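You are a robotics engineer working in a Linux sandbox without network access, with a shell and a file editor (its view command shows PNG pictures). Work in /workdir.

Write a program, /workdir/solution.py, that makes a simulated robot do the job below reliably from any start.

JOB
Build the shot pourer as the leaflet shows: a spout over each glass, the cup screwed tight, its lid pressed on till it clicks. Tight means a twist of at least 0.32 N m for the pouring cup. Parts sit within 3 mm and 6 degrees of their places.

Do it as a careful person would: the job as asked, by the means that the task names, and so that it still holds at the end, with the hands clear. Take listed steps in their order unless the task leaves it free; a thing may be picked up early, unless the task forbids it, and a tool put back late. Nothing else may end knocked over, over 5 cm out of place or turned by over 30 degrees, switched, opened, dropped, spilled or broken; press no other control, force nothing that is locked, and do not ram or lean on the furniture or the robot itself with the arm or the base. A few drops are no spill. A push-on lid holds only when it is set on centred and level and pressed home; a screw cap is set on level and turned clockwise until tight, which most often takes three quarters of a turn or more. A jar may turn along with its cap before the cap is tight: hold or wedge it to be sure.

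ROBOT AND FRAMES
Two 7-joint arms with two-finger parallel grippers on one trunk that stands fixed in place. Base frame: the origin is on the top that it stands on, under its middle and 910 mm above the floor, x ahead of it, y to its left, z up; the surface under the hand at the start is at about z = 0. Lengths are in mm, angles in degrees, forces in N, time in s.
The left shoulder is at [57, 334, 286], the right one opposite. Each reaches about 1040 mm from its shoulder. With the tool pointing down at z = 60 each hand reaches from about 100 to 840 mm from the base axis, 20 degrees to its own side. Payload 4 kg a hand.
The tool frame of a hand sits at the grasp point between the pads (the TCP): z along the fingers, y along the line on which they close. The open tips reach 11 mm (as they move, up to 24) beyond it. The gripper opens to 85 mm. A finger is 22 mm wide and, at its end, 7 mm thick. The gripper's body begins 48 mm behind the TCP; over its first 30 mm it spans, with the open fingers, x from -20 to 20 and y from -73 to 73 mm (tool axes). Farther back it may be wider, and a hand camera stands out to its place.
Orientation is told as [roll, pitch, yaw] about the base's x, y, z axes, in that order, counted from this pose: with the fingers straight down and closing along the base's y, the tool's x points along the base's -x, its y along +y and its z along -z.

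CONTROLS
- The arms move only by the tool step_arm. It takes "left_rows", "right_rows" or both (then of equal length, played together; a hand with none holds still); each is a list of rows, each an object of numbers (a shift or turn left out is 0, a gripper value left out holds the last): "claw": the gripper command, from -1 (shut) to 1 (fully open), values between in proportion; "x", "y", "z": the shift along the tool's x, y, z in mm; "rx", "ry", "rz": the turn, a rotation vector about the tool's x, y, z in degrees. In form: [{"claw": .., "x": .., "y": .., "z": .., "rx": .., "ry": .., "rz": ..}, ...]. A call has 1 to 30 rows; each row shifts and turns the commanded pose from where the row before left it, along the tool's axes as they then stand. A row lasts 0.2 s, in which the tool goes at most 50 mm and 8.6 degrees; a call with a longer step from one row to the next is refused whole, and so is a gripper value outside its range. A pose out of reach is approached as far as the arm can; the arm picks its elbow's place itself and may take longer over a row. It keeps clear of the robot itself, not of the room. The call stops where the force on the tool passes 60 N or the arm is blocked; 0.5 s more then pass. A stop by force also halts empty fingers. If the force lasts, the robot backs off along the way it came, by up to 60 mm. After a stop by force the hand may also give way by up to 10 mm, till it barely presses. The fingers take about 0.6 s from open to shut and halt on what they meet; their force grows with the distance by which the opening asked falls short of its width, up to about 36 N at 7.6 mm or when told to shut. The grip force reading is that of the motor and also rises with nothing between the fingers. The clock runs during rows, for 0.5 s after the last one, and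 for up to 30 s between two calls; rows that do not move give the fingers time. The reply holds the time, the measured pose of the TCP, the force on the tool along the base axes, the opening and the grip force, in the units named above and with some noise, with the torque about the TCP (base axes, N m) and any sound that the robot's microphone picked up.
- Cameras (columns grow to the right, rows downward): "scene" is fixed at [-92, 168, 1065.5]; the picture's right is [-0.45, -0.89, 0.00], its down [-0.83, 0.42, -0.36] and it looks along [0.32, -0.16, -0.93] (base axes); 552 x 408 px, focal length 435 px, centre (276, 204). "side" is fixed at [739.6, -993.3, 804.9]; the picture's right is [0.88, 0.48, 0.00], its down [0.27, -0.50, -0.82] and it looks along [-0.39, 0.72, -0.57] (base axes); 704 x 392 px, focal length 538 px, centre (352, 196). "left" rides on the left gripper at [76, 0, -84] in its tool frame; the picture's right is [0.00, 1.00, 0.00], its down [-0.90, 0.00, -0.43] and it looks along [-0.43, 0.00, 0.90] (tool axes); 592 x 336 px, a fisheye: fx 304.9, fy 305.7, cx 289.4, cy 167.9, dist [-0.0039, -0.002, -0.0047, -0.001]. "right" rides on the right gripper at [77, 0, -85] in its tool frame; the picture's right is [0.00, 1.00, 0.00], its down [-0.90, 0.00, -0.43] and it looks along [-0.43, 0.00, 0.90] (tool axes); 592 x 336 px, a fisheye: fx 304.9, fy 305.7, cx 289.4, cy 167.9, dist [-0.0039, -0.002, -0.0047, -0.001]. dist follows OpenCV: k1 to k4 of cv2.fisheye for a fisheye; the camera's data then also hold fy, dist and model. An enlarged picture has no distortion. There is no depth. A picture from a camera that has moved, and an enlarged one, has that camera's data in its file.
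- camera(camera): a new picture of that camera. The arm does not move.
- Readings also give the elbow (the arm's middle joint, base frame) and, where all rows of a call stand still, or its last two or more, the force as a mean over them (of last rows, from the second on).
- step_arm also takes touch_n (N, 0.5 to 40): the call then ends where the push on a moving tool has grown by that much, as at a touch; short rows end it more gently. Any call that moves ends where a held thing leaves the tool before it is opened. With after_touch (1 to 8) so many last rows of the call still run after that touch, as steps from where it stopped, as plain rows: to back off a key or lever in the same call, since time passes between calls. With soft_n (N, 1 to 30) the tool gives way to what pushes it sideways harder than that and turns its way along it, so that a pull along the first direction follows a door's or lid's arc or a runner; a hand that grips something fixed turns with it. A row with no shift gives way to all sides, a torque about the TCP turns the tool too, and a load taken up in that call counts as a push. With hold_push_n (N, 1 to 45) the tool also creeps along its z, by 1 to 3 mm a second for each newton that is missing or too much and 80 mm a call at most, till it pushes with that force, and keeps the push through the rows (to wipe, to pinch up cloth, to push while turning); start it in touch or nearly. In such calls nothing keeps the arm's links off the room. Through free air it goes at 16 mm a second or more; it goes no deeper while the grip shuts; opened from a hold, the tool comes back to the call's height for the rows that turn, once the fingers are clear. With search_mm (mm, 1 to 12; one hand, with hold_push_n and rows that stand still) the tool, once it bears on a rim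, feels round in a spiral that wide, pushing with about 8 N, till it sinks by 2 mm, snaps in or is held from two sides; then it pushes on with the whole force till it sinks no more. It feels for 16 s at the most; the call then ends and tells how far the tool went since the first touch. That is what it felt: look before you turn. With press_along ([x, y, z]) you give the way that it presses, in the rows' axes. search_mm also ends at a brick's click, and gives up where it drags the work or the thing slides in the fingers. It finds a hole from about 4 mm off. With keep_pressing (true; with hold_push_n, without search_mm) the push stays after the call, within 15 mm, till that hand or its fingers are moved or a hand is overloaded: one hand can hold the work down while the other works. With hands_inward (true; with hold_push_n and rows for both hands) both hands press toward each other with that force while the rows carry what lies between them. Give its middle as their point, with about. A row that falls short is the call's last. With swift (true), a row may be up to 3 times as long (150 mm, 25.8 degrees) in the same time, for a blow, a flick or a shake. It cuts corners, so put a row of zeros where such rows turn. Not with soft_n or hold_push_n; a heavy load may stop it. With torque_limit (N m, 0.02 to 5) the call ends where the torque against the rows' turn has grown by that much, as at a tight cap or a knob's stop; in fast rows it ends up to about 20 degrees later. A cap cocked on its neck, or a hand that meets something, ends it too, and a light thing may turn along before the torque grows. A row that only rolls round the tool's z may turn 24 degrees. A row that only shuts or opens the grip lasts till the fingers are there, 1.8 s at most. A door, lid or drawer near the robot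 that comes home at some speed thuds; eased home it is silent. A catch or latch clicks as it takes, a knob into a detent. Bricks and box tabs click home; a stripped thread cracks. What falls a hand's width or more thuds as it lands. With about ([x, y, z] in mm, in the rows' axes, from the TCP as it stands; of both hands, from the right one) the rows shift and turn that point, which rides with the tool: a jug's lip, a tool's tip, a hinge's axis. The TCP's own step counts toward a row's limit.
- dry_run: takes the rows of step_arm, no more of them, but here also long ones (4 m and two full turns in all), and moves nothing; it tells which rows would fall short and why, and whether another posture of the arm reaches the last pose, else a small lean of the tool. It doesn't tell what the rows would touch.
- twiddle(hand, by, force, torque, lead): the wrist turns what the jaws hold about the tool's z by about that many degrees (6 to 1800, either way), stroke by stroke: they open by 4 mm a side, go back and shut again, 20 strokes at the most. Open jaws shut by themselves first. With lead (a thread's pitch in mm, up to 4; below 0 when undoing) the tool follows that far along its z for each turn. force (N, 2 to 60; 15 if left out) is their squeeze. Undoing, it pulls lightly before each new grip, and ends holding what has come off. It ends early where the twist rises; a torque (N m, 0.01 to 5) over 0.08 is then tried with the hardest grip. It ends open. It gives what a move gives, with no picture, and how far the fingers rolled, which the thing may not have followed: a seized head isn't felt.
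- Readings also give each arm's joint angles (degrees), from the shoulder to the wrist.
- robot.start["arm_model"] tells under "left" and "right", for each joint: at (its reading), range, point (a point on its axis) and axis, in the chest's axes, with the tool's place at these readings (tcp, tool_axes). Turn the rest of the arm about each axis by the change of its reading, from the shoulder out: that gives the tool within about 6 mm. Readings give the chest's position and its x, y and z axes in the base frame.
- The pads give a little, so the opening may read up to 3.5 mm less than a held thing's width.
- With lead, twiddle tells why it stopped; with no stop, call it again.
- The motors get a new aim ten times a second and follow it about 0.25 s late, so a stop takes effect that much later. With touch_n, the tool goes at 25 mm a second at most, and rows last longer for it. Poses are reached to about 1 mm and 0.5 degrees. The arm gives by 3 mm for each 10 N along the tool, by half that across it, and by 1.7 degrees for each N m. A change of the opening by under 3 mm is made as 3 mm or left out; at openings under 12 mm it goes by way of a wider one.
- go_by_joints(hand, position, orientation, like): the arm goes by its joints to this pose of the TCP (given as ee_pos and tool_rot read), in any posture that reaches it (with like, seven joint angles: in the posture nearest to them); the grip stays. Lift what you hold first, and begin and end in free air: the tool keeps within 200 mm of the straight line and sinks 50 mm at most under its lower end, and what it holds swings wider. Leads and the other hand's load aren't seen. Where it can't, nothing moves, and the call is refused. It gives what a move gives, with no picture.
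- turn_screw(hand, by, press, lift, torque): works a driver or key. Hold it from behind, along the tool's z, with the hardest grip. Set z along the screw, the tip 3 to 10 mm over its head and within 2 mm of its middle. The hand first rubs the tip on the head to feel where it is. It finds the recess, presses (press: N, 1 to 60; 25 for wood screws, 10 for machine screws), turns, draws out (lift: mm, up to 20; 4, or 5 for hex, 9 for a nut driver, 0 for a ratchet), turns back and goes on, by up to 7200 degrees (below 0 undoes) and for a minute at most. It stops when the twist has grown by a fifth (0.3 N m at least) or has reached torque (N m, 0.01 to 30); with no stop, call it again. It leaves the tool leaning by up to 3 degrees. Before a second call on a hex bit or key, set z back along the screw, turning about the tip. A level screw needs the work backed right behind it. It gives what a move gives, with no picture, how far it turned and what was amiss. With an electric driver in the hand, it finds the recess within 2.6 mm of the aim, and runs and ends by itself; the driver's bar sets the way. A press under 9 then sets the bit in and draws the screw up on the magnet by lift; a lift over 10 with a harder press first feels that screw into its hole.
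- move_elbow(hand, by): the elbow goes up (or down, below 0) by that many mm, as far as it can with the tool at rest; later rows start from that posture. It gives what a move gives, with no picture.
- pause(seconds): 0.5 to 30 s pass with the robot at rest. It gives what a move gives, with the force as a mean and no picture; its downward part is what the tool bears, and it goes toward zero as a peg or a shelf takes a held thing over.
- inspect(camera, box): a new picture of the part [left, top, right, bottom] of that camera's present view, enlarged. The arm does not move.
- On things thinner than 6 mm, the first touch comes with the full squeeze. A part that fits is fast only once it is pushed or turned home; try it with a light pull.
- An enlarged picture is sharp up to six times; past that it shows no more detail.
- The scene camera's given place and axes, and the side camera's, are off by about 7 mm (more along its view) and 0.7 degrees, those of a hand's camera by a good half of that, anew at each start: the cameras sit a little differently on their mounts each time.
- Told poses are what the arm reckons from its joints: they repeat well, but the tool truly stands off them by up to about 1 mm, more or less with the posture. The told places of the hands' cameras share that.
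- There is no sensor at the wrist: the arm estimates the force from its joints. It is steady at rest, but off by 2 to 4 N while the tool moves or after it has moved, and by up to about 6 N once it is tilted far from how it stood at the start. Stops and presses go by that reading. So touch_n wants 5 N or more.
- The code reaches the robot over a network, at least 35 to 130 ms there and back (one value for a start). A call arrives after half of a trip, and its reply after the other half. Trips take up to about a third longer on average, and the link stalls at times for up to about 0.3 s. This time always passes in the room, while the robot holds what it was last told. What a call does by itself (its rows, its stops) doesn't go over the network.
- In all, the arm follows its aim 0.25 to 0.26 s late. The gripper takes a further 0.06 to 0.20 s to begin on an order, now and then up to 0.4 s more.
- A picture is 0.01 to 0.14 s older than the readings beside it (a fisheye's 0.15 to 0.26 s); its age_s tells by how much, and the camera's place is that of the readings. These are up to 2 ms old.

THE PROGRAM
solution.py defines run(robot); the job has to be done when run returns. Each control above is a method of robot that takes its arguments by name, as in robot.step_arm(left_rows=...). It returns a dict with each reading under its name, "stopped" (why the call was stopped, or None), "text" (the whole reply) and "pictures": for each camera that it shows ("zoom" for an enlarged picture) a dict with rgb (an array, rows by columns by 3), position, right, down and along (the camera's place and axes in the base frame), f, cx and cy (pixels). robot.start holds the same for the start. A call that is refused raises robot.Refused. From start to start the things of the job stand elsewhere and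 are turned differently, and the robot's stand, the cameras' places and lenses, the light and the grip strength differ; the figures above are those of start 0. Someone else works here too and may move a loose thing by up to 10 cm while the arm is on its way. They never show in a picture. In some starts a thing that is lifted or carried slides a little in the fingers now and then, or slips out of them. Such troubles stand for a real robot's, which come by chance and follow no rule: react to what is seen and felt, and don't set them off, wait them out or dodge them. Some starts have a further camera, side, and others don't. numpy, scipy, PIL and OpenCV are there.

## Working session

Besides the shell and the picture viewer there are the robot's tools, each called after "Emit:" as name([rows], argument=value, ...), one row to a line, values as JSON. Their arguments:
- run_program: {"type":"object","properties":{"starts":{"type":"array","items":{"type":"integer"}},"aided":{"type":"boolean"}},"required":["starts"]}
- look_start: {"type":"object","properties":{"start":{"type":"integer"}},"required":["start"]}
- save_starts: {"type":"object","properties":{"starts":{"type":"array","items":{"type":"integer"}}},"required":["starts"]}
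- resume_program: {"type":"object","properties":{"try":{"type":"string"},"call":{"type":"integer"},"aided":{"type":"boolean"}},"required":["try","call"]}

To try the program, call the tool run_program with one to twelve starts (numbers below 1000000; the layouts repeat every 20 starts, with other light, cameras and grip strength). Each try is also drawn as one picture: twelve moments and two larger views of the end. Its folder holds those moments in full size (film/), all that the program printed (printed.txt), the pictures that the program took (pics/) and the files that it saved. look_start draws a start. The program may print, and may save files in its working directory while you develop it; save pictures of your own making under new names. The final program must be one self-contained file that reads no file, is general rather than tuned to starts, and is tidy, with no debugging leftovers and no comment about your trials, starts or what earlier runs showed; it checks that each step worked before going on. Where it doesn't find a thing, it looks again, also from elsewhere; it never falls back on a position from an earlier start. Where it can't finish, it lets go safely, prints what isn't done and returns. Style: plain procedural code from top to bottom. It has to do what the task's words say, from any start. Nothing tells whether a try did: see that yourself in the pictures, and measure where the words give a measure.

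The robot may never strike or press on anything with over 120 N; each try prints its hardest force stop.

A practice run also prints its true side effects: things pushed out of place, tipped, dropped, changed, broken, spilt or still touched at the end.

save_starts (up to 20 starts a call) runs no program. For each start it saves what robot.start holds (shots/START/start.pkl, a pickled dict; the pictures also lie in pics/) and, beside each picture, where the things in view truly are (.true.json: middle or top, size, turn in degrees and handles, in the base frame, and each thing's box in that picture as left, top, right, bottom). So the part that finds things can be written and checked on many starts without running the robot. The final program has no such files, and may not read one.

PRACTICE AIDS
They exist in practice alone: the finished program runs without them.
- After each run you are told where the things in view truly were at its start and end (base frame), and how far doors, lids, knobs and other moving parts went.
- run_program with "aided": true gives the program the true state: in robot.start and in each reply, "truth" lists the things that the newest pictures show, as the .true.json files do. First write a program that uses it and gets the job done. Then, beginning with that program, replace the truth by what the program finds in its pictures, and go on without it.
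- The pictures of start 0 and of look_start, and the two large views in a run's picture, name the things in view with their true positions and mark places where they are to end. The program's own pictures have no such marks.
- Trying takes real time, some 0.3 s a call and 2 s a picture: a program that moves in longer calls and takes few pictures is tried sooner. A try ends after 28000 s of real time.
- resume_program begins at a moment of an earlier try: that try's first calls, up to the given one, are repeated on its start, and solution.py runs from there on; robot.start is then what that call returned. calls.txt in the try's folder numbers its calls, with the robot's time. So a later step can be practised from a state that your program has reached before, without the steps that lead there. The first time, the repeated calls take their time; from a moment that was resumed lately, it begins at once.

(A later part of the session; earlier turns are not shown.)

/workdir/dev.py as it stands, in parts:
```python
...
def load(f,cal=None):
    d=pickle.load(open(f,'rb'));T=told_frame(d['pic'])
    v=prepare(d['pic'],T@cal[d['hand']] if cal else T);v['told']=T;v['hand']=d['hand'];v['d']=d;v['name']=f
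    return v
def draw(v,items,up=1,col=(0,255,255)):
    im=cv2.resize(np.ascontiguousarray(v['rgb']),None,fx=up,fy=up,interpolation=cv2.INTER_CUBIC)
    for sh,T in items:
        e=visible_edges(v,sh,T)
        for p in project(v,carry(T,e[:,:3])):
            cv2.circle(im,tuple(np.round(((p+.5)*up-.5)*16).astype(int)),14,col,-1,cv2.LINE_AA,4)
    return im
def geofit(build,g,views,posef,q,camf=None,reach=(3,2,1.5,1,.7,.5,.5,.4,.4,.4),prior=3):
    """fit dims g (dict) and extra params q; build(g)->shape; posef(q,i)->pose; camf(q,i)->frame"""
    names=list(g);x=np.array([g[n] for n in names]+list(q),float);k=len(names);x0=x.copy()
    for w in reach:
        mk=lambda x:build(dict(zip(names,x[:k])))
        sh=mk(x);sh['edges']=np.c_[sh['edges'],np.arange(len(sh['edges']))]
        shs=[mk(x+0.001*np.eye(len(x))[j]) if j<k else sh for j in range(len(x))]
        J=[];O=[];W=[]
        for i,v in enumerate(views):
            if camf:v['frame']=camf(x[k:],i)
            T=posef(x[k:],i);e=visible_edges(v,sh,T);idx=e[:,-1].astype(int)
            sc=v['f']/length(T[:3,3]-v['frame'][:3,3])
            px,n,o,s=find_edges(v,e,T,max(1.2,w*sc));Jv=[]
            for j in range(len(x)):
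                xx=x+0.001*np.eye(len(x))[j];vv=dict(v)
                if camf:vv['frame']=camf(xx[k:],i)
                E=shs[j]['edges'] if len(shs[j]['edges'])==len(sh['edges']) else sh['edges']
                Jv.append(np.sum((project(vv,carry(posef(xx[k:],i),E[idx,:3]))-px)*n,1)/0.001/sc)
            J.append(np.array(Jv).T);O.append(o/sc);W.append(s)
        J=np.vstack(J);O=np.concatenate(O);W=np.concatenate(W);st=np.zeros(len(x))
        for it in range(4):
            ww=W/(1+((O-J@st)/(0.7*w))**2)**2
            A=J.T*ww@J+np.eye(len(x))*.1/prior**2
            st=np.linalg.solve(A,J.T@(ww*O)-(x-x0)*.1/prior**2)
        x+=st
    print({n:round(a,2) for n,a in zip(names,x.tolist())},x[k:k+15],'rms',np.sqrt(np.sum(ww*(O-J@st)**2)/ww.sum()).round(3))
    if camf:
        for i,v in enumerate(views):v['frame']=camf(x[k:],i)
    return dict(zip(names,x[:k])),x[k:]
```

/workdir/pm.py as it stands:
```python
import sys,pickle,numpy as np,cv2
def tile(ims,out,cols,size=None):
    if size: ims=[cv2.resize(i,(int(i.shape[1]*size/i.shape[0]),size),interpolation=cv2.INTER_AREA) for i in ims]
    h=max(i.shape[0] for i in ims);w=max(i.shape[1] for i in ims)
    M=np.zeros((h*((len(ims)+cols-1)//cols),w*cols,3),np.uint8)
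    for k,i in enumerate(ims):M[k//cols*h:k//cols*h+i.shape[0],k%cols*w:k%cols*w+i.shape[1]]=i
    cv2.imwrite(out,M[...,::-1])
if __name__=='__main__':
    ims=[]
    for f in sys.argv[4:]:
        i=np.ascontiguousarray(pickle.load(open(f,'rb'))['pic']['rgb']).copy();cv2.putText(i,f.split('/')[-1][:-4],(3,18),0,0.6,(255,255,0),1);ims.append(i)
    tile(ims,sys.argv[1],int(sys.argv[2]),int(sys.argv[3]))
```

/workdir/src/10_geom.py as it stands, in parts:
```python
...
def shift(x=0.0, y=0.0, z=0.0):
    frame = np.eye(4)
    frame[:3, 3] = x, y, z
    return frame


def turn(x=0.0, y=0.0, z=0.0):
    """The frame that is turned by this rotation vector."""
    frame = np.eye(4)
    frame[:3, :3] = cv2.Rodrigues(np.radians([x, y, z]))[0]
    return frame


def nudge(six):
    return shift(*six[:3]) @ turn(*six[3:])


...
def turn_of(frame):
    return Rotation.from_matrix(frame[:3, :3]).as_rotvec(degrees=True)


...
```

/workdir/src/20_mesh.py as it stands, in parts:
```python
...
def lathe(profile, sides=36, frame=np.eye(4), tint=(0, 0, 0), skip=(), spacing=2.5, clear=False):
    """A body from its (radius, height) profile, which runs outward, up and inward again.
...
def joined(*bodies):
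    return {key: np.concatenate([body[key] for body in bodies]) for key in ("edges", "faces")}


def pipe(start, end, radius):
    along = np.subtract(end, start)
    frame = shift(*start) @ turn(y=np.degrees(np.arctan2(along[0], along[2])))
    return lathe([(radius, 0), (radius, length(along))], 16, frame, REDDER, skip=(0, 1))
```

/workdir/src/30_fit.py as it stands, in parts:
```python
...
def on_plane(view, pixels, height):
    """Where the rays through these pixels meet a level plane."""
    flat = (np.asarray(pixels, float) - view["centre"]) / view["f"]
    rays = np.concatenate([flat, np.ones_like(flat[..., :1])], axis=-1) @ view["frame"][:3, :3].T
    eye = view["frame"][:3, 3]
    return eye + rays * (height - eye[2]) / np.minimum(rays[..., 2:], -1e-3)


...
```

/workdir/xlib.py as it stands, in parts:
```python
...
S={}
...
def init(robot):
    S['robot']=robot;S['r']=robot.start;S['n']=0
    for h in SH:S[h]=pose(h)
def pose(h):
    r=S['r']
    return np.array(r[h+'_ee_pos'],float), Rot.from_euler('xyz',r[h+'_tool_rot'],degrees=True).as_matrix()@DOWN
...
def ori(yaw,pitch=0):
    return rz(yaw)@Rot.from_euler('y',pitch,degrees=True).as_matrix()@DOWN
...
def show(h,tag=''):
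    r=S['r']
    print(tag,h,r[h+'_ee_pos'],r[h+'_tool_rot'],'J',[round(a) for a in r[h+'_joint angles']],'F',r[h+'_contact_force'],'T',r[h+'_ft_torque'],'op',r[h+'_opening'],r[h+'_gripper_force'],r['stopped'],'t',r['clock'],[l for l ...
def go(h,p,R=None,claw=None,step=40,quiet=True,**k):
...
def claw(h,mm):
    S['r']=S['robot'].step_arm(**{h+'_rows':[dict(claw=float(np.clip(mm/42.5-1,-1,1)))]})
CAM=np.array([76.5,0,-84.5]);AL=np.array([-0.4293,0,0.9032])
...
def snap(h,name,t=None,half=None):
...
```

View /workdir/v/a.png

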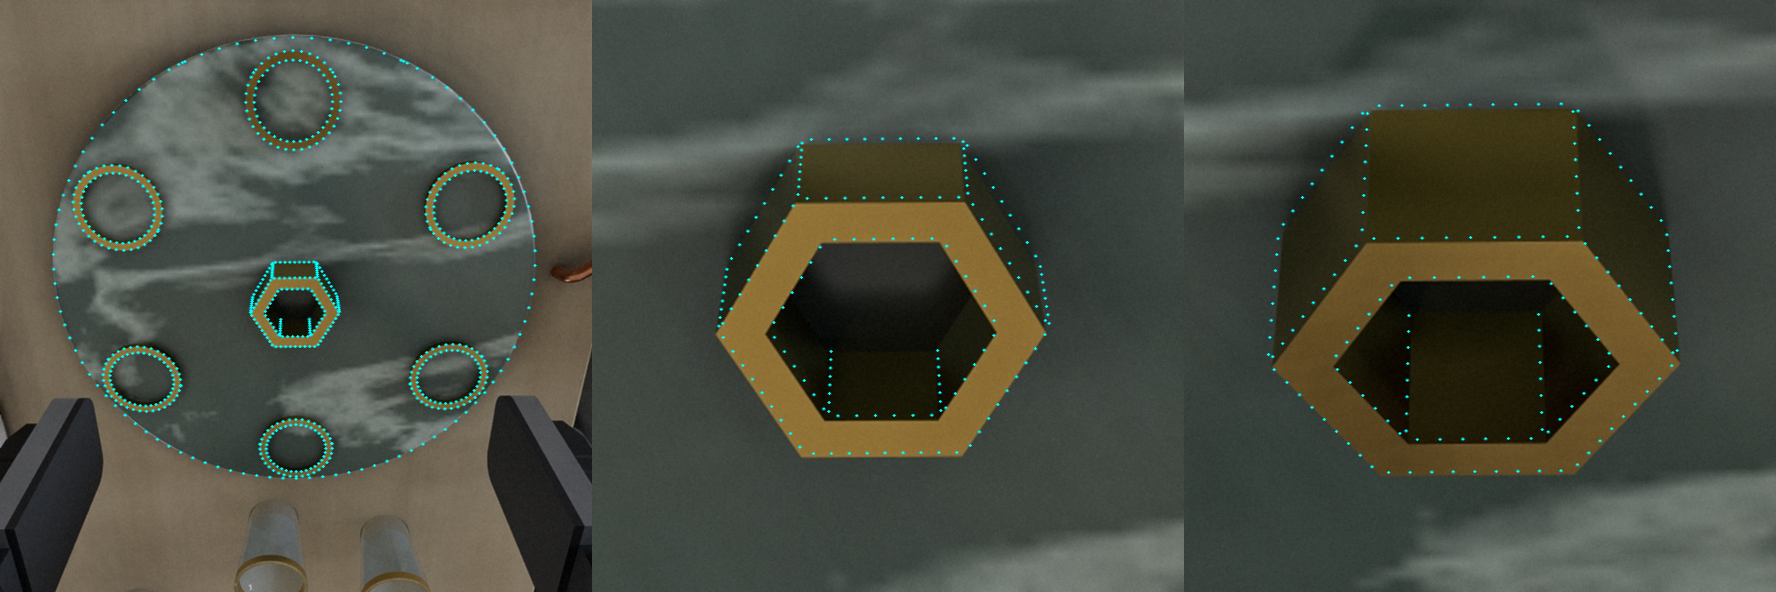

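```bash
cd /workdir; python3 - <<'EOF'
s=open('dev.py').read()
s=s.replace("A=J.T*ww@J+np.eye(len(x))*.1/prior**2","pr=np.r_[np.full(k,5.),np.broadcast_to(prior,len(x)-k)];A=J.T*ww@J+np.diag(1/pr**2)")
s=s.replace("-(x-x0)*.1/prior**2)","-(x-np.r_[x0[:k],np.where(pr[k:]<1,0,x0[k:])])/pr**2)").replace("prior=3)","prior=30)")
s+='''
def multi(build,g,V,T0,free=(30,30,30,.001,.001,30),reach=(3,2,1.5,1.5,1,1,.7,.5,.5,.4,.4),pre=True):
    n=len(V)
    posef=lambda q,i:shift(*q[6+3*i:9+3*i])@T0@nudge(q[:6])
    pr=np.r_[free,np.full(3*n,.6)]
    q=np.zeros(6+3*n)
    if pre:_,q=geofit(lambda _:build(g),{},V,posef,q,reach=(4,3,3,2,2),prior=pr)
    g,q=geofit(build,g,V,posef,q,reach=reach,prior=pr)
    print('pose',(T0@nudge(q[:6]))[:3,3],turn_of(T0@nudge(q[:6])))
    return g,[draw(v,[(build(g),posef(q,i))]) for i,v in enumerate(V)]
'''
s=s.replace("x[k:k+15]","x[k:k+15] if names else ''")
open('dev.py','w').write(s)
EOF
cat > g1.py <<'EOF'
from dev import *
D='runs/004_start0/'
def base(g):
    z=g['top']
    return joined(lathe([(g['Ro'],0),(g['Ro'],z),(0,z)],96,skip=(0,),spacing=30),
      lathe([(g['ho'],z),(g['ho'],g['hh']),(g['hi'],g['hh']),(g['hi'],z)],6,tint=YELLOWER,skip=(3,),spacing=3),
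      *[lathe([(g['ro'],z),(g['ro'],z+g['rh']),(g['ri'],z+g['rh']),(g['ri'],z)],36,turn(z=60*k)@shift(g['R']),YELLOWER,skip=(0,3),spacing=4) for k in range(6)])
g=dict(top=20.1,ho=19.2,hi=13.3,ro=21.4,ri=17.6,rh=4,R=98.5,Ro=124.7,hh=40)
V=[load(D+f'{n}{k}.pkl') for n in('base','sock') for k in range(6)]+[load(D+f'rbase{k}.pkl') for k in range(4)]
vi=list(range(6))*2+[6,7,8,9]
posef=lambda q,i:shift(*q[15+3*vi[i]:18+3*vi[i]])@shift(339+q[0],20+q[1],9)@turn(z=-90+q[2])
camf=lambda q,i:V[i]['told']@nudge(q[3:9] if V[i]['hand']=='left' else q[9:15])
q=np.r_[0.15,0.27,0.33,-0.46,-1.38,-12.56,-0.08,0.19,0.05,0.65,-4.17,-4.91,0.21,0.4,-0.06,np.zeros(30)]
g,q=geofit(base,g,V,posef,q,camf,reach=(1.5,1.5,1,1,.7,.5,.5,.4,.4),prior=np.r_[np.full(15,30),np.full(30,.3)]);print(q[15:].reshape(-1,3).T)
pickle.dump({'left':nudge(q[3:9]),'right':nudge(q[9:15])},open('cal0.pkl','wb'))
EOF
python3 g1.py; cat > g2.py <<'EOF'
from dev import *
D='runs/004_start0/';cal=pickle.load(open('cal0.pkl','rb'))
L=lambda n,ks:[load(D+f'{n}{k}.pkl',cal) for k in ks]
def hub(g):
    z=g['z']
    return joined(lathe([(0,z-g['t']),(g['R'],z-g['t']),(g['R'],z),(0,z)],72,tint=YELLOWER,spacing=30),
      lathe([(g['br'],z),(g['br'],g['bz']),(g['sr'],g['bz']),(g['sr'],g['sz']-2.5),(g['st'],g['sz']),(0,g['sz'])],36,skip=(0,2,3),spacing=3),
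      *[lathe([(g['p'],z),(g['p'],g['pz']),(0,g['pz'])],4,turn(z=60*k)@shift(g['P']),skip=(0,),spacing=2) for k in range(6)])
g,I=multi(hub,dict(z=20,t=4,R=60,br=13,bz=42,sr=5,st=4,sz=51,p=4.5,pz=32.3,P=44),L('hub',range(4)),shift(304,395,9)@turn(z=-90),free=(30,30,.001,.001,.001,30))
out=[I[0],I[2],I[3]]
def col(g):
    return lathe([(0,0),(g['a']-g['c'],0),(g['a'],g['c']),(g['a'],g['h']-g['c']),(g['a']-g['c'],g['h']),(0,g['h'])],6)
g,I=multi(col,dict(a=13,c=1.3,h=75),L('col',range(3)),shift(530,349,9)@turn(z=139),free=(30,30,.001,.001,.001,30));out+=[I[0]]
def glass(g):
    return joined(lathe([(g['o2'],g['b']),(g['o'],g['h']),(g['i'],g['h']),(g['i2'],g['b']),(g['o2'],g['b'])],48,tint=YELLOWER,skip=(4,)),lathe([(g['f'],0),(g['o2']-.3,g['b'])],48,clear=True,skip=(1,)))
g,I=multi(glass,dict(o=21.8,i=19.2,h=55,b=50,o2=21.2,i2=18.6,f=16),L('glass',range(2)),shift(533,287,9),free=(30,30,.001,.001,.001,.001));out+=[I[0],I[1]]
tile(out,'v/a.png',3)
def cup(g):
    return joined(lathe([(g['R'],0),(g['R'],g['t']),(g['c'],g['t']),(g['c'],g['cz']),(0,g['cz'])],72,tint=YELLOWER,skip=(2,)),lathe([(g['o'],g['cz']),(g['o'],g['h']),(g['i'],g['h']),(g['i'],g['cz'])],48,clear=True,skip=(0,3),spacing=3))
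g,I=multi(cup,dict(R=54,t=4,c=28,cz=16,o=28,i=25,h=96),L('cup',range(3)),shift(430,-196,9),free=(30,30,.001,.001,.001,.001));out=I[1:]
def spout(g):
    a=g['a'];P=[(a,0,g['z0']),(g['x1'],0,g['z1']),(g['x2'],0,g['z2']),(g['x3'],0,g['z3']),(g['x3'],0,g['z4'])]
    return joined(lathe([(0,0),(a,0),(a,g['h']),(0,g['h'])],4,tint=REDDER,spacing=1.7),*[pipe(p,q,g['r']) for p,q in zip(P,P[1:])])
g,I=multi(spout,dict(a=9,h=20,z0=14,x1=47,z1=14,x2=52,z2=12,x3=54,z3=7,z4=0,r=3.2),L('spout',range(2,6)),shift(368,-375,9)@turn(z=-123)@shift(-24),free=(30,30,.001,.001,.001,30));out+=[I[1],I[3]]
V=L('lid',range(6))
def lid(g):
    return joined(lathe([(g['R'],g['z0']),(g['R'],g['z1']),(0,g['z1'])],48),lathe([(g['k'],g['k0']),(g['k'],g['k1']-2),(g['k']-2,g['k1']),(0,g['k1'])],36,tint=YELLOWER))
c=on_plane(V[5],np.array([(1615-1320),(730-440)])*592/440,9+32);print(c,on_plane(V[2],np.array([(1133-880),(642-440)])*592/440,9+32))
g,I=multi(lid,dict(R=28,z0=6,z1=10,k=10,k0=17,k1=32),V,shift(c[0],c[1],9),free=(30,30,.001,.001,.001,.001));out+=[I[2],I[5]]
tile(out,'v/b.png',3)
EOF
python3 g2.py | grep -v '^{} '
```

```text
{'top': 18.67, 'ho': 19.23, 'hi': 13.24, 'ro': 21.4, 'ri': 17.66, 'rh': 5.16, 'R': 98.76, 'Ro': 125.86, 'hh': 40.16} [  0.26   0.17   0.28   0.11  -0.77 -13.3    0.01   0.09   0.12   1.79  -3.5   -6.09   0.29   0.21  -0.08] rms 0.112
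[[ 0.14 -0.05  0.41 -0.05 -0.11 -0.36  0.37 -0.11 -0.13 -0.1 ]
 [ 0.39  0.21  0.49  0.35 -0.09  0.1  -0.43 -0.09 -0.24 -0.7 ]
 [-0.17 -0.03 -0.06  0.19 -0.08  0.14  0.18  0.11 -0.01 -0.27]]
{'z': 19.51, 't': 3.7, 'R': 60.1, 'br': 13.07, 'bz': 41.88, 'sr': 4.99, 'st': 4.02, 'sz': 51.09, 'p': 4.5, 'pz': 32.45, 'P': 44.58} [-0.84  0.22 -0.    0.    0.    0.28 -0.35  0.72 -0.05 -0.16  0.21  0.1   0.5  -0.75  0.09] rms 0.14
pose [304.22 395.84   9.  ] [  0.     0.   -89.72]
{'a': 13.09, 'c': 1.53, 'h': 75.43} [ 0.31 -0.34 -0.    0.   -0.    0.34  0.24 -0.47 -0.1   0.11  0.31  0.09 -0.35  0.17 -0.18] rms 0.073
pose [529.99 349.46   9.  ] [  0.     0.   139.34]
{'o': 22.43, 'i': 19.87, 'h': 54.97, 'b': 50.11, 'o2': 21.07, 'i2': 19.48, 'f': 16.92} [ 0.13  0.29  0.   -0.   -0.    0.    0.07 -0.41 -0.12 -0.07  0.41  0.15] rms 0.06
pose [533.13 287.29   9.  ] [-0. -0.  0.]
{'R': 54.34, 't': 3.85, 'c': 28.32, 'cz': 15.23, 'o': 28.17, 'i': 25.12, 'h': 96.63} [-0.59  0.02  0.   -0.   -0.    0.   -0.03 -0.46  0.02 -0.    0.08  0.37  0.04  0.39 -0.07] rms 0.108
pose [ 429.41 -195.98    9.  ] [-0. -0.  0.]
{'a': 8.88, 'h': 19.23, 'z0': 15.07, 'x1': 47.29, 'z1': 13.52, 'x2': 52.11, 'z2': 12.64, 'x3': 54.51, 'z3': 7.56, 'z4': 0.0, 'r': 3.37} [ 0.28 -0.85  0.   -0.   -0.    0.23  0.18 -0.65 -0.23 -0.   -0.05 -0.05 -0.23  0.2  -0.  ] rms 0.085
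pose [ 380.21 -354.64    9.  ] [  -0.     -0.   -122.77]
[ 466.25 -324.76   41.  ] [ 468.21 -326.44   41.  ]
{'R': 28.98, 'z0': 12.74, 'z1': 12.77, 'k': 10.93, 'k0': 21.57, 'k1': 34.76} [ 1.7  -1.82  0.    0.    0.   -0.   -0.67 -1.13  0.36  0.75 -0.88  0.56  0.42 -0.67 -0.31] rms 0.112
pose [ 467.96 -326.58    9.  ] [ 0.  0. -0.]
```

View /workdir/v/a.png

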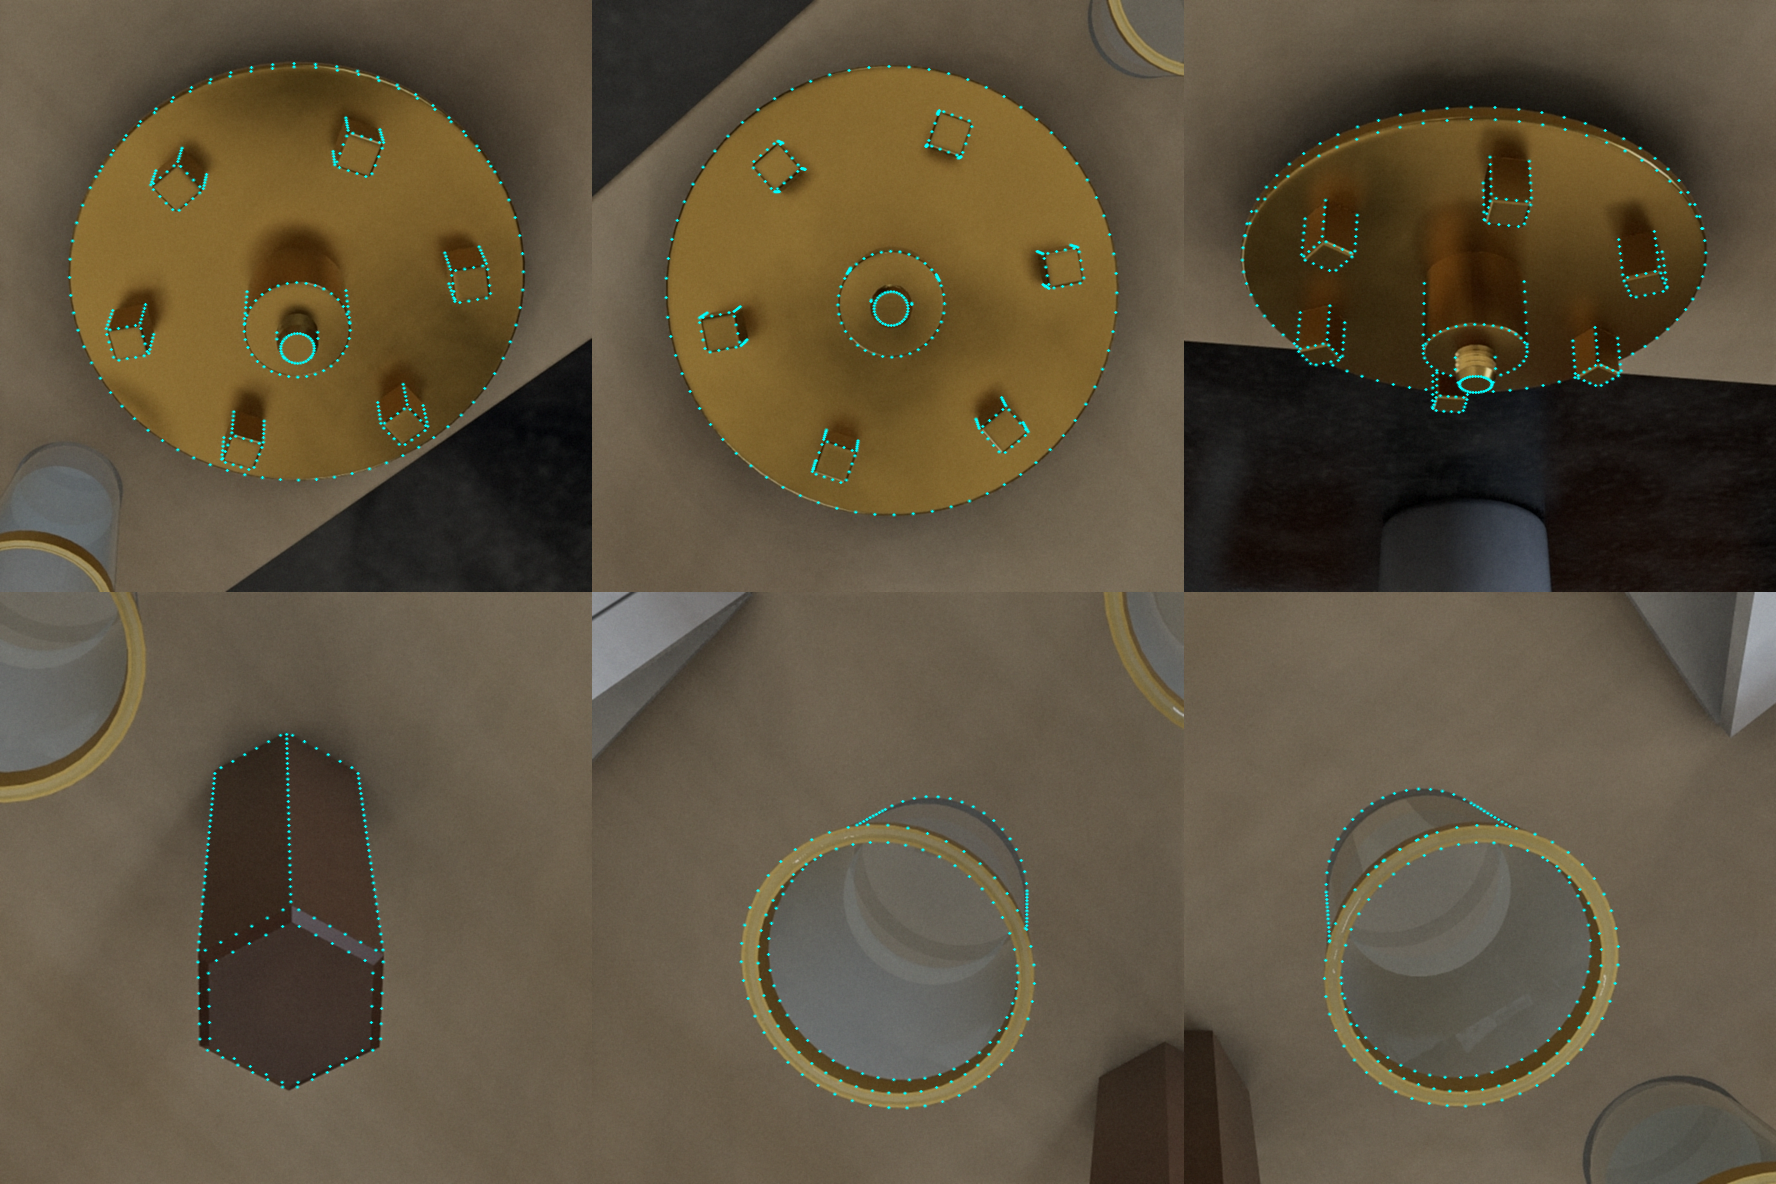

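View /workdir/v/b.png

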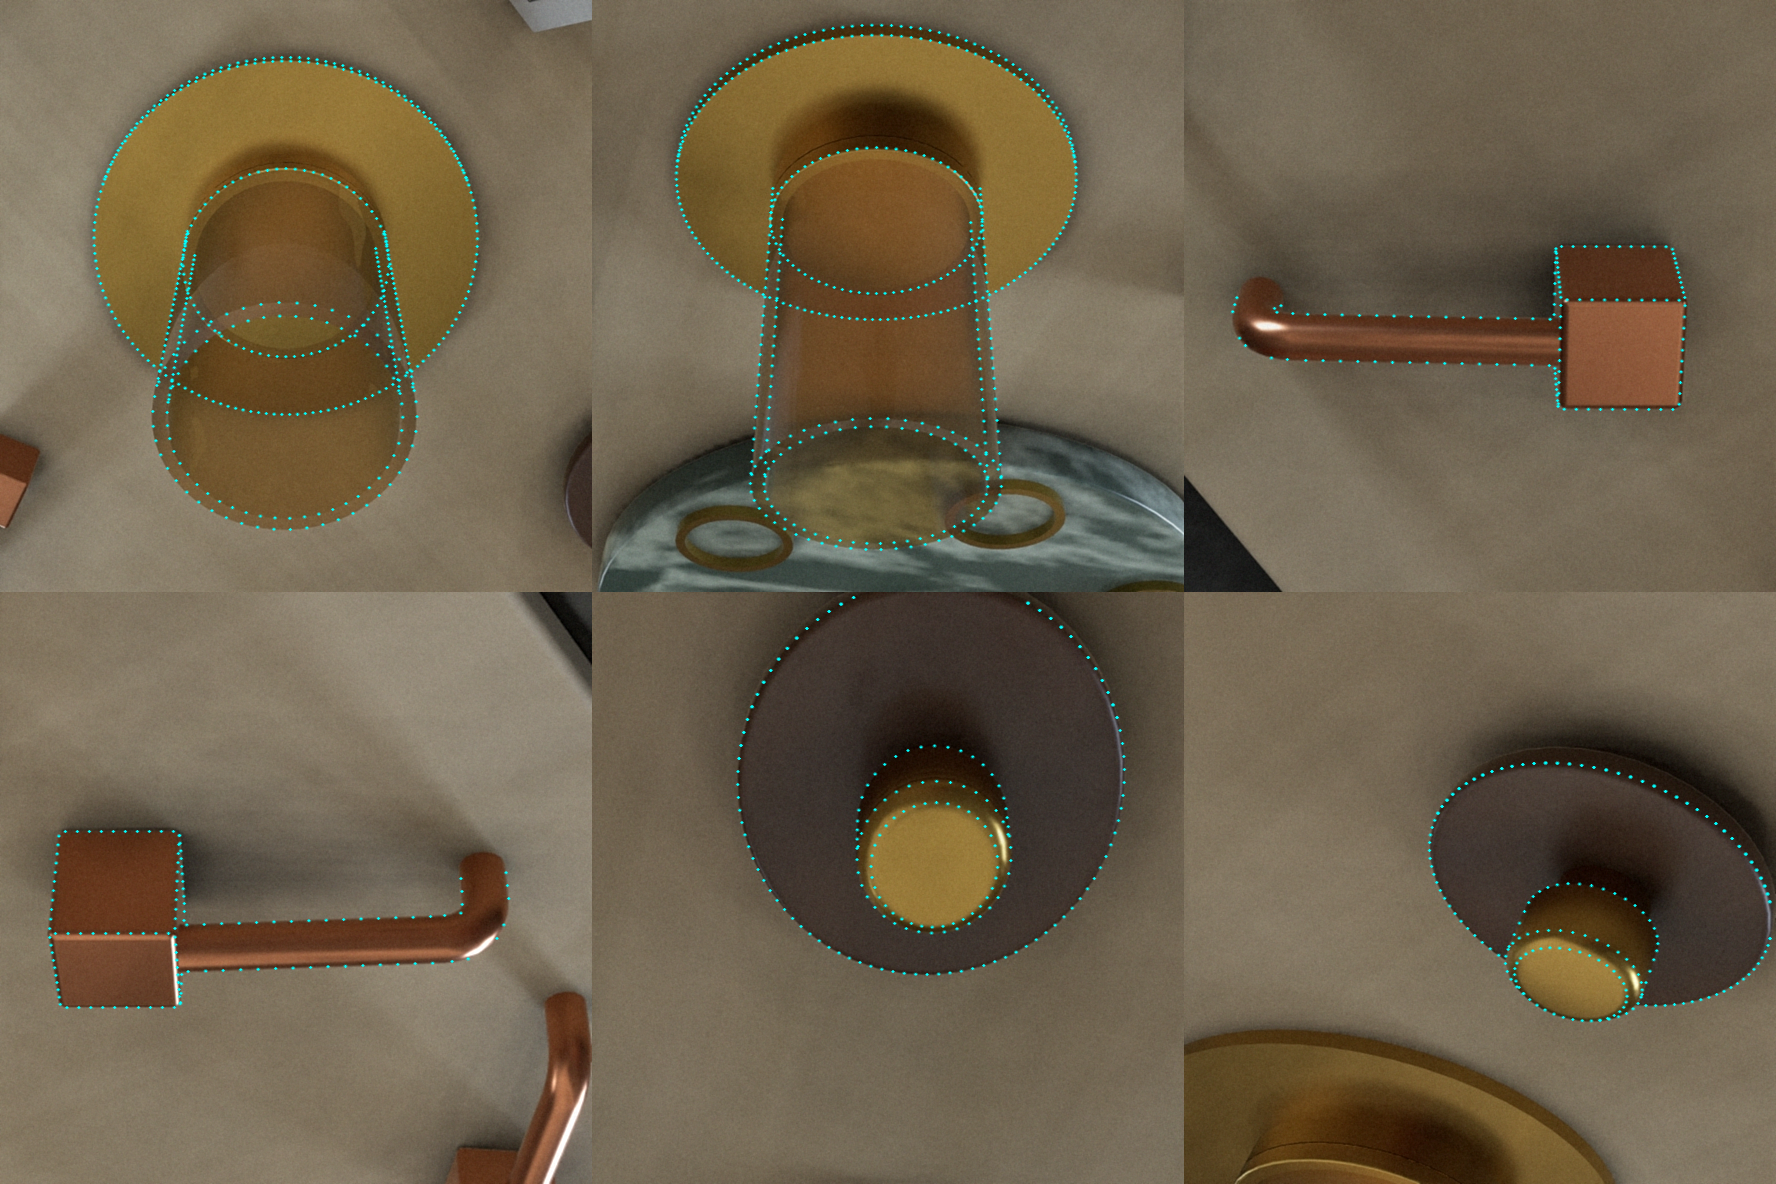

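```bash
cd /workdir; cat > g1.py <<'EOF'
from dev import *
D='runs/004_start0/'
def base(g):
    z=g['top']
    return joined(lathe([(125,0),(125,z),(0,z)],96,skip=(0,),spacing=30),
      lathe([(g['ho'],z),(g['ho'],40),(g['hi'],40),(g['hi'],z)],6,tint=YELLOWER,skip=(3,),spacing=3),
      *[lathe([(g['ro'],z),(g['ro'],z+g['rh']),(g['ri'],z+g['rh']),(g['ri'],z)],36,turn(z=60*k)@shift(g['R']),YELLOWER,skip=(0,3),spacing=4) for k in range(6)])
V=[load(D+f'{n}{k}.pkl') for n in('base','sock') for k in range(6)]+[load(D+f'rbase{k}.pkl') for k in range(4)]
vi=list(range(6))*2+[6,7,8,9]
for fs in (0.98,1.02,1.04,1):
  for v in V:v['f']=v['d']['pic']['f']*fs
  g=dict(top=18.5,ho=19.1,hi=13.2,ro=21.3,ri=17.6,rh=5,R=98)
  posef=lambda q,i:shift(*q[15+3*vi[i]:18+3*vi[i]])@shift(339+q[0],20+q[1],9+q[45])@turn(z=-90+q[2])
  camf=lambda q,i:V[i]['told']@nudge(q[3:9] if V[i]['hand']=='left' else q[9:15])
  q=np.r_[0.26,0.17,0.28,0.11,-0.77,-11.3-(fs-1)*300,0.01,0.09,0.12,1.79,-3.5,-4.09-(fs-1)*300,0.29,0.21,-0.08,np.zeros(31)]
  g,q=geofit(base,g,V,posef,q,camf,reach=(1.5,1.5,1,1,.7,.5,.5,.4,.4),prior=np.r_[np.full(15,30),np.full(30,.3),5]);print(fs,q[15:45].std(),q[45])
pickle.dump({'left':nudge(q[3:9]),'right':nudge(q[9:15])},open('cal0.pkl','wb'))
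EOF
python3 g1.py
cat > x2.py <<'EOF'
def axes(z,x):
    z=np.array(z,float);z/=np.linalg.norm(z);x=np.array(x,float);x=x-z*(x@z);x/=np.linalg.norm(x)
    return np.column_stack([x,np.cross(z,x),z])
def run(robot):
    init(robot)
    def view(v,t,sgn):
        R=axes([0,sgn*0.6,-0.8],[0,-sgn,-1]) if 0 else axes([0,sgn*0.6,-0.8],[0,-sgn,-1])
        return np.array(t,float)-R@(CAM+AL*260),R
    def job(h,v,name,p,yaw,z,op,off,half):
        sg=1 if h=='right' else -1
        go(h,[*p,200],ori(yaw),claw=op/42.5-1)
        go(h,[*p,z],ori(yaw),step=20)
        claw(h,0);show(h,name)
        go(h,[*p,260],ori(yaw),step=20)
        snap(h,name+'_in')
        snap(h,name+'_inz',S[h][0]-[0,0,off],half+10)
        R=axes([0,sg,-0.1],[0,0,1])
        go(h,[350,-sg*off,260],R,quiet=False)
        t=pose(h)[0]+R[:,2]*off
        go(v,*view(v,t,-sg),quiet=False)
        snap(v,name+'_u0',t,half)
        snap('side',name+'_s',t-R[:,2]*(off+50),130)
        R2=axes([0.7,sg*0.3,-0.6],[0,0,1])
        go(v,[400,sg*330,330],ori(sg*90))
        go(h,[*p,260],ori(yaw))
        go(h,[*p,z+0.5],ori(yaw),step=20)
        claw(h,op)
        go(h,[*p,260],ori(yaw))
    go('left',[400,330,330],ori(90))
    job('right','left','spout',[380.2,-354.6],-123,9+6+24,40,18,35)
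    job('right','left','lid',[468,-326.6],-90,9+22+24,45,45,40)
    job('right','left','cup',[429.5,-196],-90,9+70+20,80,90,65)
    go('right',[400,-330,330],ori(-90))
    job('left','right','hub',[304.2,395.8],120,9+24+24,45,48,70)
    h='left'
    go(h,[420,190,100],ori(90));claw(h,0)
    for w in (0,40,85):
        claw(h,w)
        go(h,[420,190,45]) if w==85 else go(h,[420,190,45])
        break
    go(h,[400,20,120],ori(90))
    for w in (0,26,44,60,85):
        claw(h,w)
        snap(h,f'fing{w}',S[h][0],62)
    go(h,[350,0,300],ori(90))
    go('right',*view('right',[350,0,380],1))
    snap('right','grip0',[350,0,380],130)
    go(h,[350,0,300],ori(0))
    snap('right','grip1',[350,0,380],130)
    snap('side','grip2',[350,0,380],150)
    claw(h,25)
    go(h,[350,0,300],ori(120))
    snap('side','grip3',[350,0,380],150)
    go(h,[350,0,300],ori(30))
    snap('side','grip4',[350,0,380],150)
EOF
cat xlib.py x2.py > solution.py
```

```text
{'top': 19.34, 'ho': 19.1, 'hi': 13.17, 'ro': 21.29, 'ri': 17.56, 'rh': 4.56, 'R': 98.24} [ 0.25  0.17  0.26  0.14 -0.22 -6.23  0.13  0.09  0.14  1.81 -2.67  1.2   0.46  0.21 -0.06] rms 0.122
0.98 0.29891313347416704 0.013151555944301688
{'top': 18.11, 'ho': 19.08, 'hi': 13.15, 'ro': 21.25, 'ri': 17.52, 'rh': 5.6, 'R': 97.98} [  0.25   0.17   0.21   0.27  -1.73 -16.08  -0.16   0.06   0.18   2.06  -4.52  -8.98   0.11   0.15  -0.02] rms 0.124
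1.02 0.2601827562822109 -0.32347079442691934
{'top': 17.8, 'ho': 19.09, 'hi': 13.16, 'ro': 21.25, 'ri': 17.51, 'rh': 5.95, 'R': 97.91} [  0.23   0.18   0.13   0.29  -2.27 -22.33  -0.33   0.05   0.25   2.34  -5.05 -15.24  -0.08   0.1    0.05] rms 0.141
1.04 0.25777897955509477 0.5131376345922124
{'top': 18.69, 'ho': 19.1, 'hi': 13.15, 'ro': 21.26, 'ri': 17.54, 'rh': 5.09, 'R': 98.1} [  0.25   0.18   0.27   0.09  -0.7  -11.37   0.02   0.09   0.12   1.79  -3.48  -4.05   0.29   0.21  -0.08] rms 0.112
1 0.2650514664586555 0.05412982086327966
```

Emit:
run_program(starts=[0], aided=true)

```text
start 0: the program ran to its end; ended at 162 s after 88 calls; force stops 0; side effects: none; picture: runs/005_start0/film.png
truly, at the start (base frame, mm): marble base middle [339.0, 20.0, 29.0], turned -90.0 degrees; walnut column middle [530.0, 349.0, 47.0], turned 139.0 degrees; brass hub middle [304.0, 395.0, 35.0], turned -90.0 degrees; shot glass middle [172.0, 137.0, 37.0], turned 107.0 degrees; copper spout middle [169.0, 0.0, 15.0], turned 31.0 degrees; shot glass middle [279.0, 211.0, 37.0], turned 107.0 degrees; copper spout middle [290.0, -376.0, 19.0], turned -40.0 degrees; shot glass middle [407.0, 406.0, 37.0], turned -109.0 degrees; copper spout middle [179.0, -156.0, 19.0], turned -51.0 degrees; shot glass middle [533.0, 287.0, 37.0], turned -101.0 degrees; copper spout middle [194.0, -317.0, 19.0], turned 101.0 degrees; shot glass middle [355.0, 196.0, 37.0], turned -79.0 degrees; copper spout middle [294.0, -205.0, 19.0], turned -157.0 degrees; shot glass middle [455.0, 282.0, 37.0], turned -156.0 degrees; copper spout middle [368.0, -375.0, 19.0], turned -123.0 degrees; pouring cup middle [430.0, -196.0, 57.0], turned 82.0 degrees
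truly, at the end (base frame, mm): marble base middle [339.0, 20.0, 29.0], turned -90.0 degrees; walnut column middle [530.0, 349.0, 47.0], turned 139.0 degrees; brass hub middle [303.0, 396.0, 35.0], turned -88.0 degrees; shot glass middle [172.0, 137.0, 37.0], turned 107.0 degrees; copper spout middle [169.0, 0.0, 15.0], turned 31.0 degrees; shot glass middle [279.0, 211.0, 37.0], turned 107.0 degrees; copper spout middle [290.0, -376.0, 19.0], turned -40.0 degrees; shot glass middle [407.0, 406.0, 37.0], turned -109.0 degrees; copper spout middle [179.0, -156.0, 19.0], turned -50.0 degrees; shot glass middle [533.0, 287.0, 37.0], turned -101.0 degrees; copper spout middle [194.0, -317.0, 19.0], turned 101.0 degrees; shot glass middle [355.0, 196.0, 37.0], turned -79.0 degrees; copper spout middle [294.0, -205.0, 19.0], turned -157.0 degrees; shot glass middle [455.0, 282.0, 37.0], turned -156.0 degrees; copper spout middle [367.0, -375.0, 19.0], turned -123.0 degrees; pouring cup middle [430.0, -196.0, 57.0], turned 81.0 degrees
spout right [380.5, -354.8, 38.1] [0.0, 0.0, -122.8] J [-8, 32, -4, 130, 6, 19, 55] F [0.5, -1.1, -0.2] T [0.05, 0.12, 0.06] op 18.1 35.6 None t 10.2 []
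GO [350. -18. 260.] right [350.5, -18.5, 259.9] [0.5, 84.4, -89.5] J [-44, 72, -71, 135, -85, 20, 176] F [-2.2, -0.6, -3.4] T [0.38, -0.09, -0.4] op 18.1 35.4 None t 17.9 []
GO [350.5 117.7 357.3] left [351.1, 117.8, 357.2] [-0.2, -36.8, -89.9] J [-35, 0, -40, 108, -38, 72, -82] F [-0.7, 0.6, 0.6] T [-0.02, -0.04, 0.28] op 85.1 0.0 None t 23.1 []
lid right [468.1, -326.3, 54.0] [-0.1, 0.2, -89.9] J [-18, 39, -27, 112, 28, 36, 64] F [-0.2, -0.5, -0.8] T [0.09, -0.04, 0.11] op 21.5 35.4 None t 42.6 []
GO [350. -45. 260.] right [350.3, -45.2, 259.7] [-0.9, 84.3, -90.7] J [-50, 79, -78, 135, -54, 12, 146] F [-0.9, -1.1, -2.7] T [0.36, -0.25, -0.31] op 21.5 36.5 None t 48.3 []
GO [350.3 117.9 354.4] left [349.7, 117.6, 355.0] [-0.3, -36.8, -89.8] J [-34, 0, -39, 109, -39, 72, -82] F [-1.7, 0.1, 0.0] T [-0.06, -0.02, 0.35] op 85.1 0.0 None t 53.5 []
cup right [429.3, -195.8, 98.3] [0.0, 0.0, -89.8] J [-3, 33, -32, 113, 26, 42, 46] F [0.7, -0.4, -0.7] T [0.12, -0.09, 0.12] op 55.5 35.3 None t 72.7 []
GO [350. -90. 260.] right [350.0, -89.4, 259.4] [0.9, 84.0, -89.3] J [-58, 72, -71, 134, -49, 25, 143] F [-1.2, -1.7, -4.3] T [0.35, -0.21, -0.21] op 55.1 35.2 None t 78.7 []
GO [350.  118.4 349.6] left [349.9, 118.3, 350.2] [-0.3, -36.9, -89.8] J [-34, 1, -38, 110, -39, 71, -81] F [-1.9, 0.0, 0.2] T [-0.01, -0.17, 0.43] op 85.1 0.1 None t 83.9 []
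hub left [304.0, 395.1, 57.3] [0.0, -0.1, 120.0] J [-33, 26, -23, 140, 33, 18, 40] F [-0.1, 0.3, 0.4] T [-0.12, 0.03, 0.13] op 25.5 36.0 None t 103.7 []
GO [350.  48. 260.] left [349.7, 48.4, 261.0] [1.3, 84.2, 91.2] J [-49, 70, -69, 135, -70, 24, 162] F [-3.1, 0.0, -0.7] T [0.18, -0.02, 0.75] op 25.5 36.1 None t 109.8 []
GO [ 349.7 -117.7  355.4] right [349.2, -117.7, 354.5] [0.2, -36.8, 89.8] J [-24, 0, -28, 110, -39, 72, -82] F [-0.1, -0.8, -2.0] T [0.25, -0.09, -0.02] op 79.9 0.0 None t 115.0 []
```

```bash
cd /workdir; d=runs/005_start0; python3 pm.py v/a.png 4 440 $d/{spout,lid,cup,hub}_u0.pkl $d/{spout,lid,cup,hub}_inz.pkl $d/fing{0,44}.pkl $d/grip{0,1}.pkl; python3 pm.py v/b.png 2 392 $d/grip{3,4}.pkl $d/{cup,hub}_in.pkl
```

```text
(no output)
```

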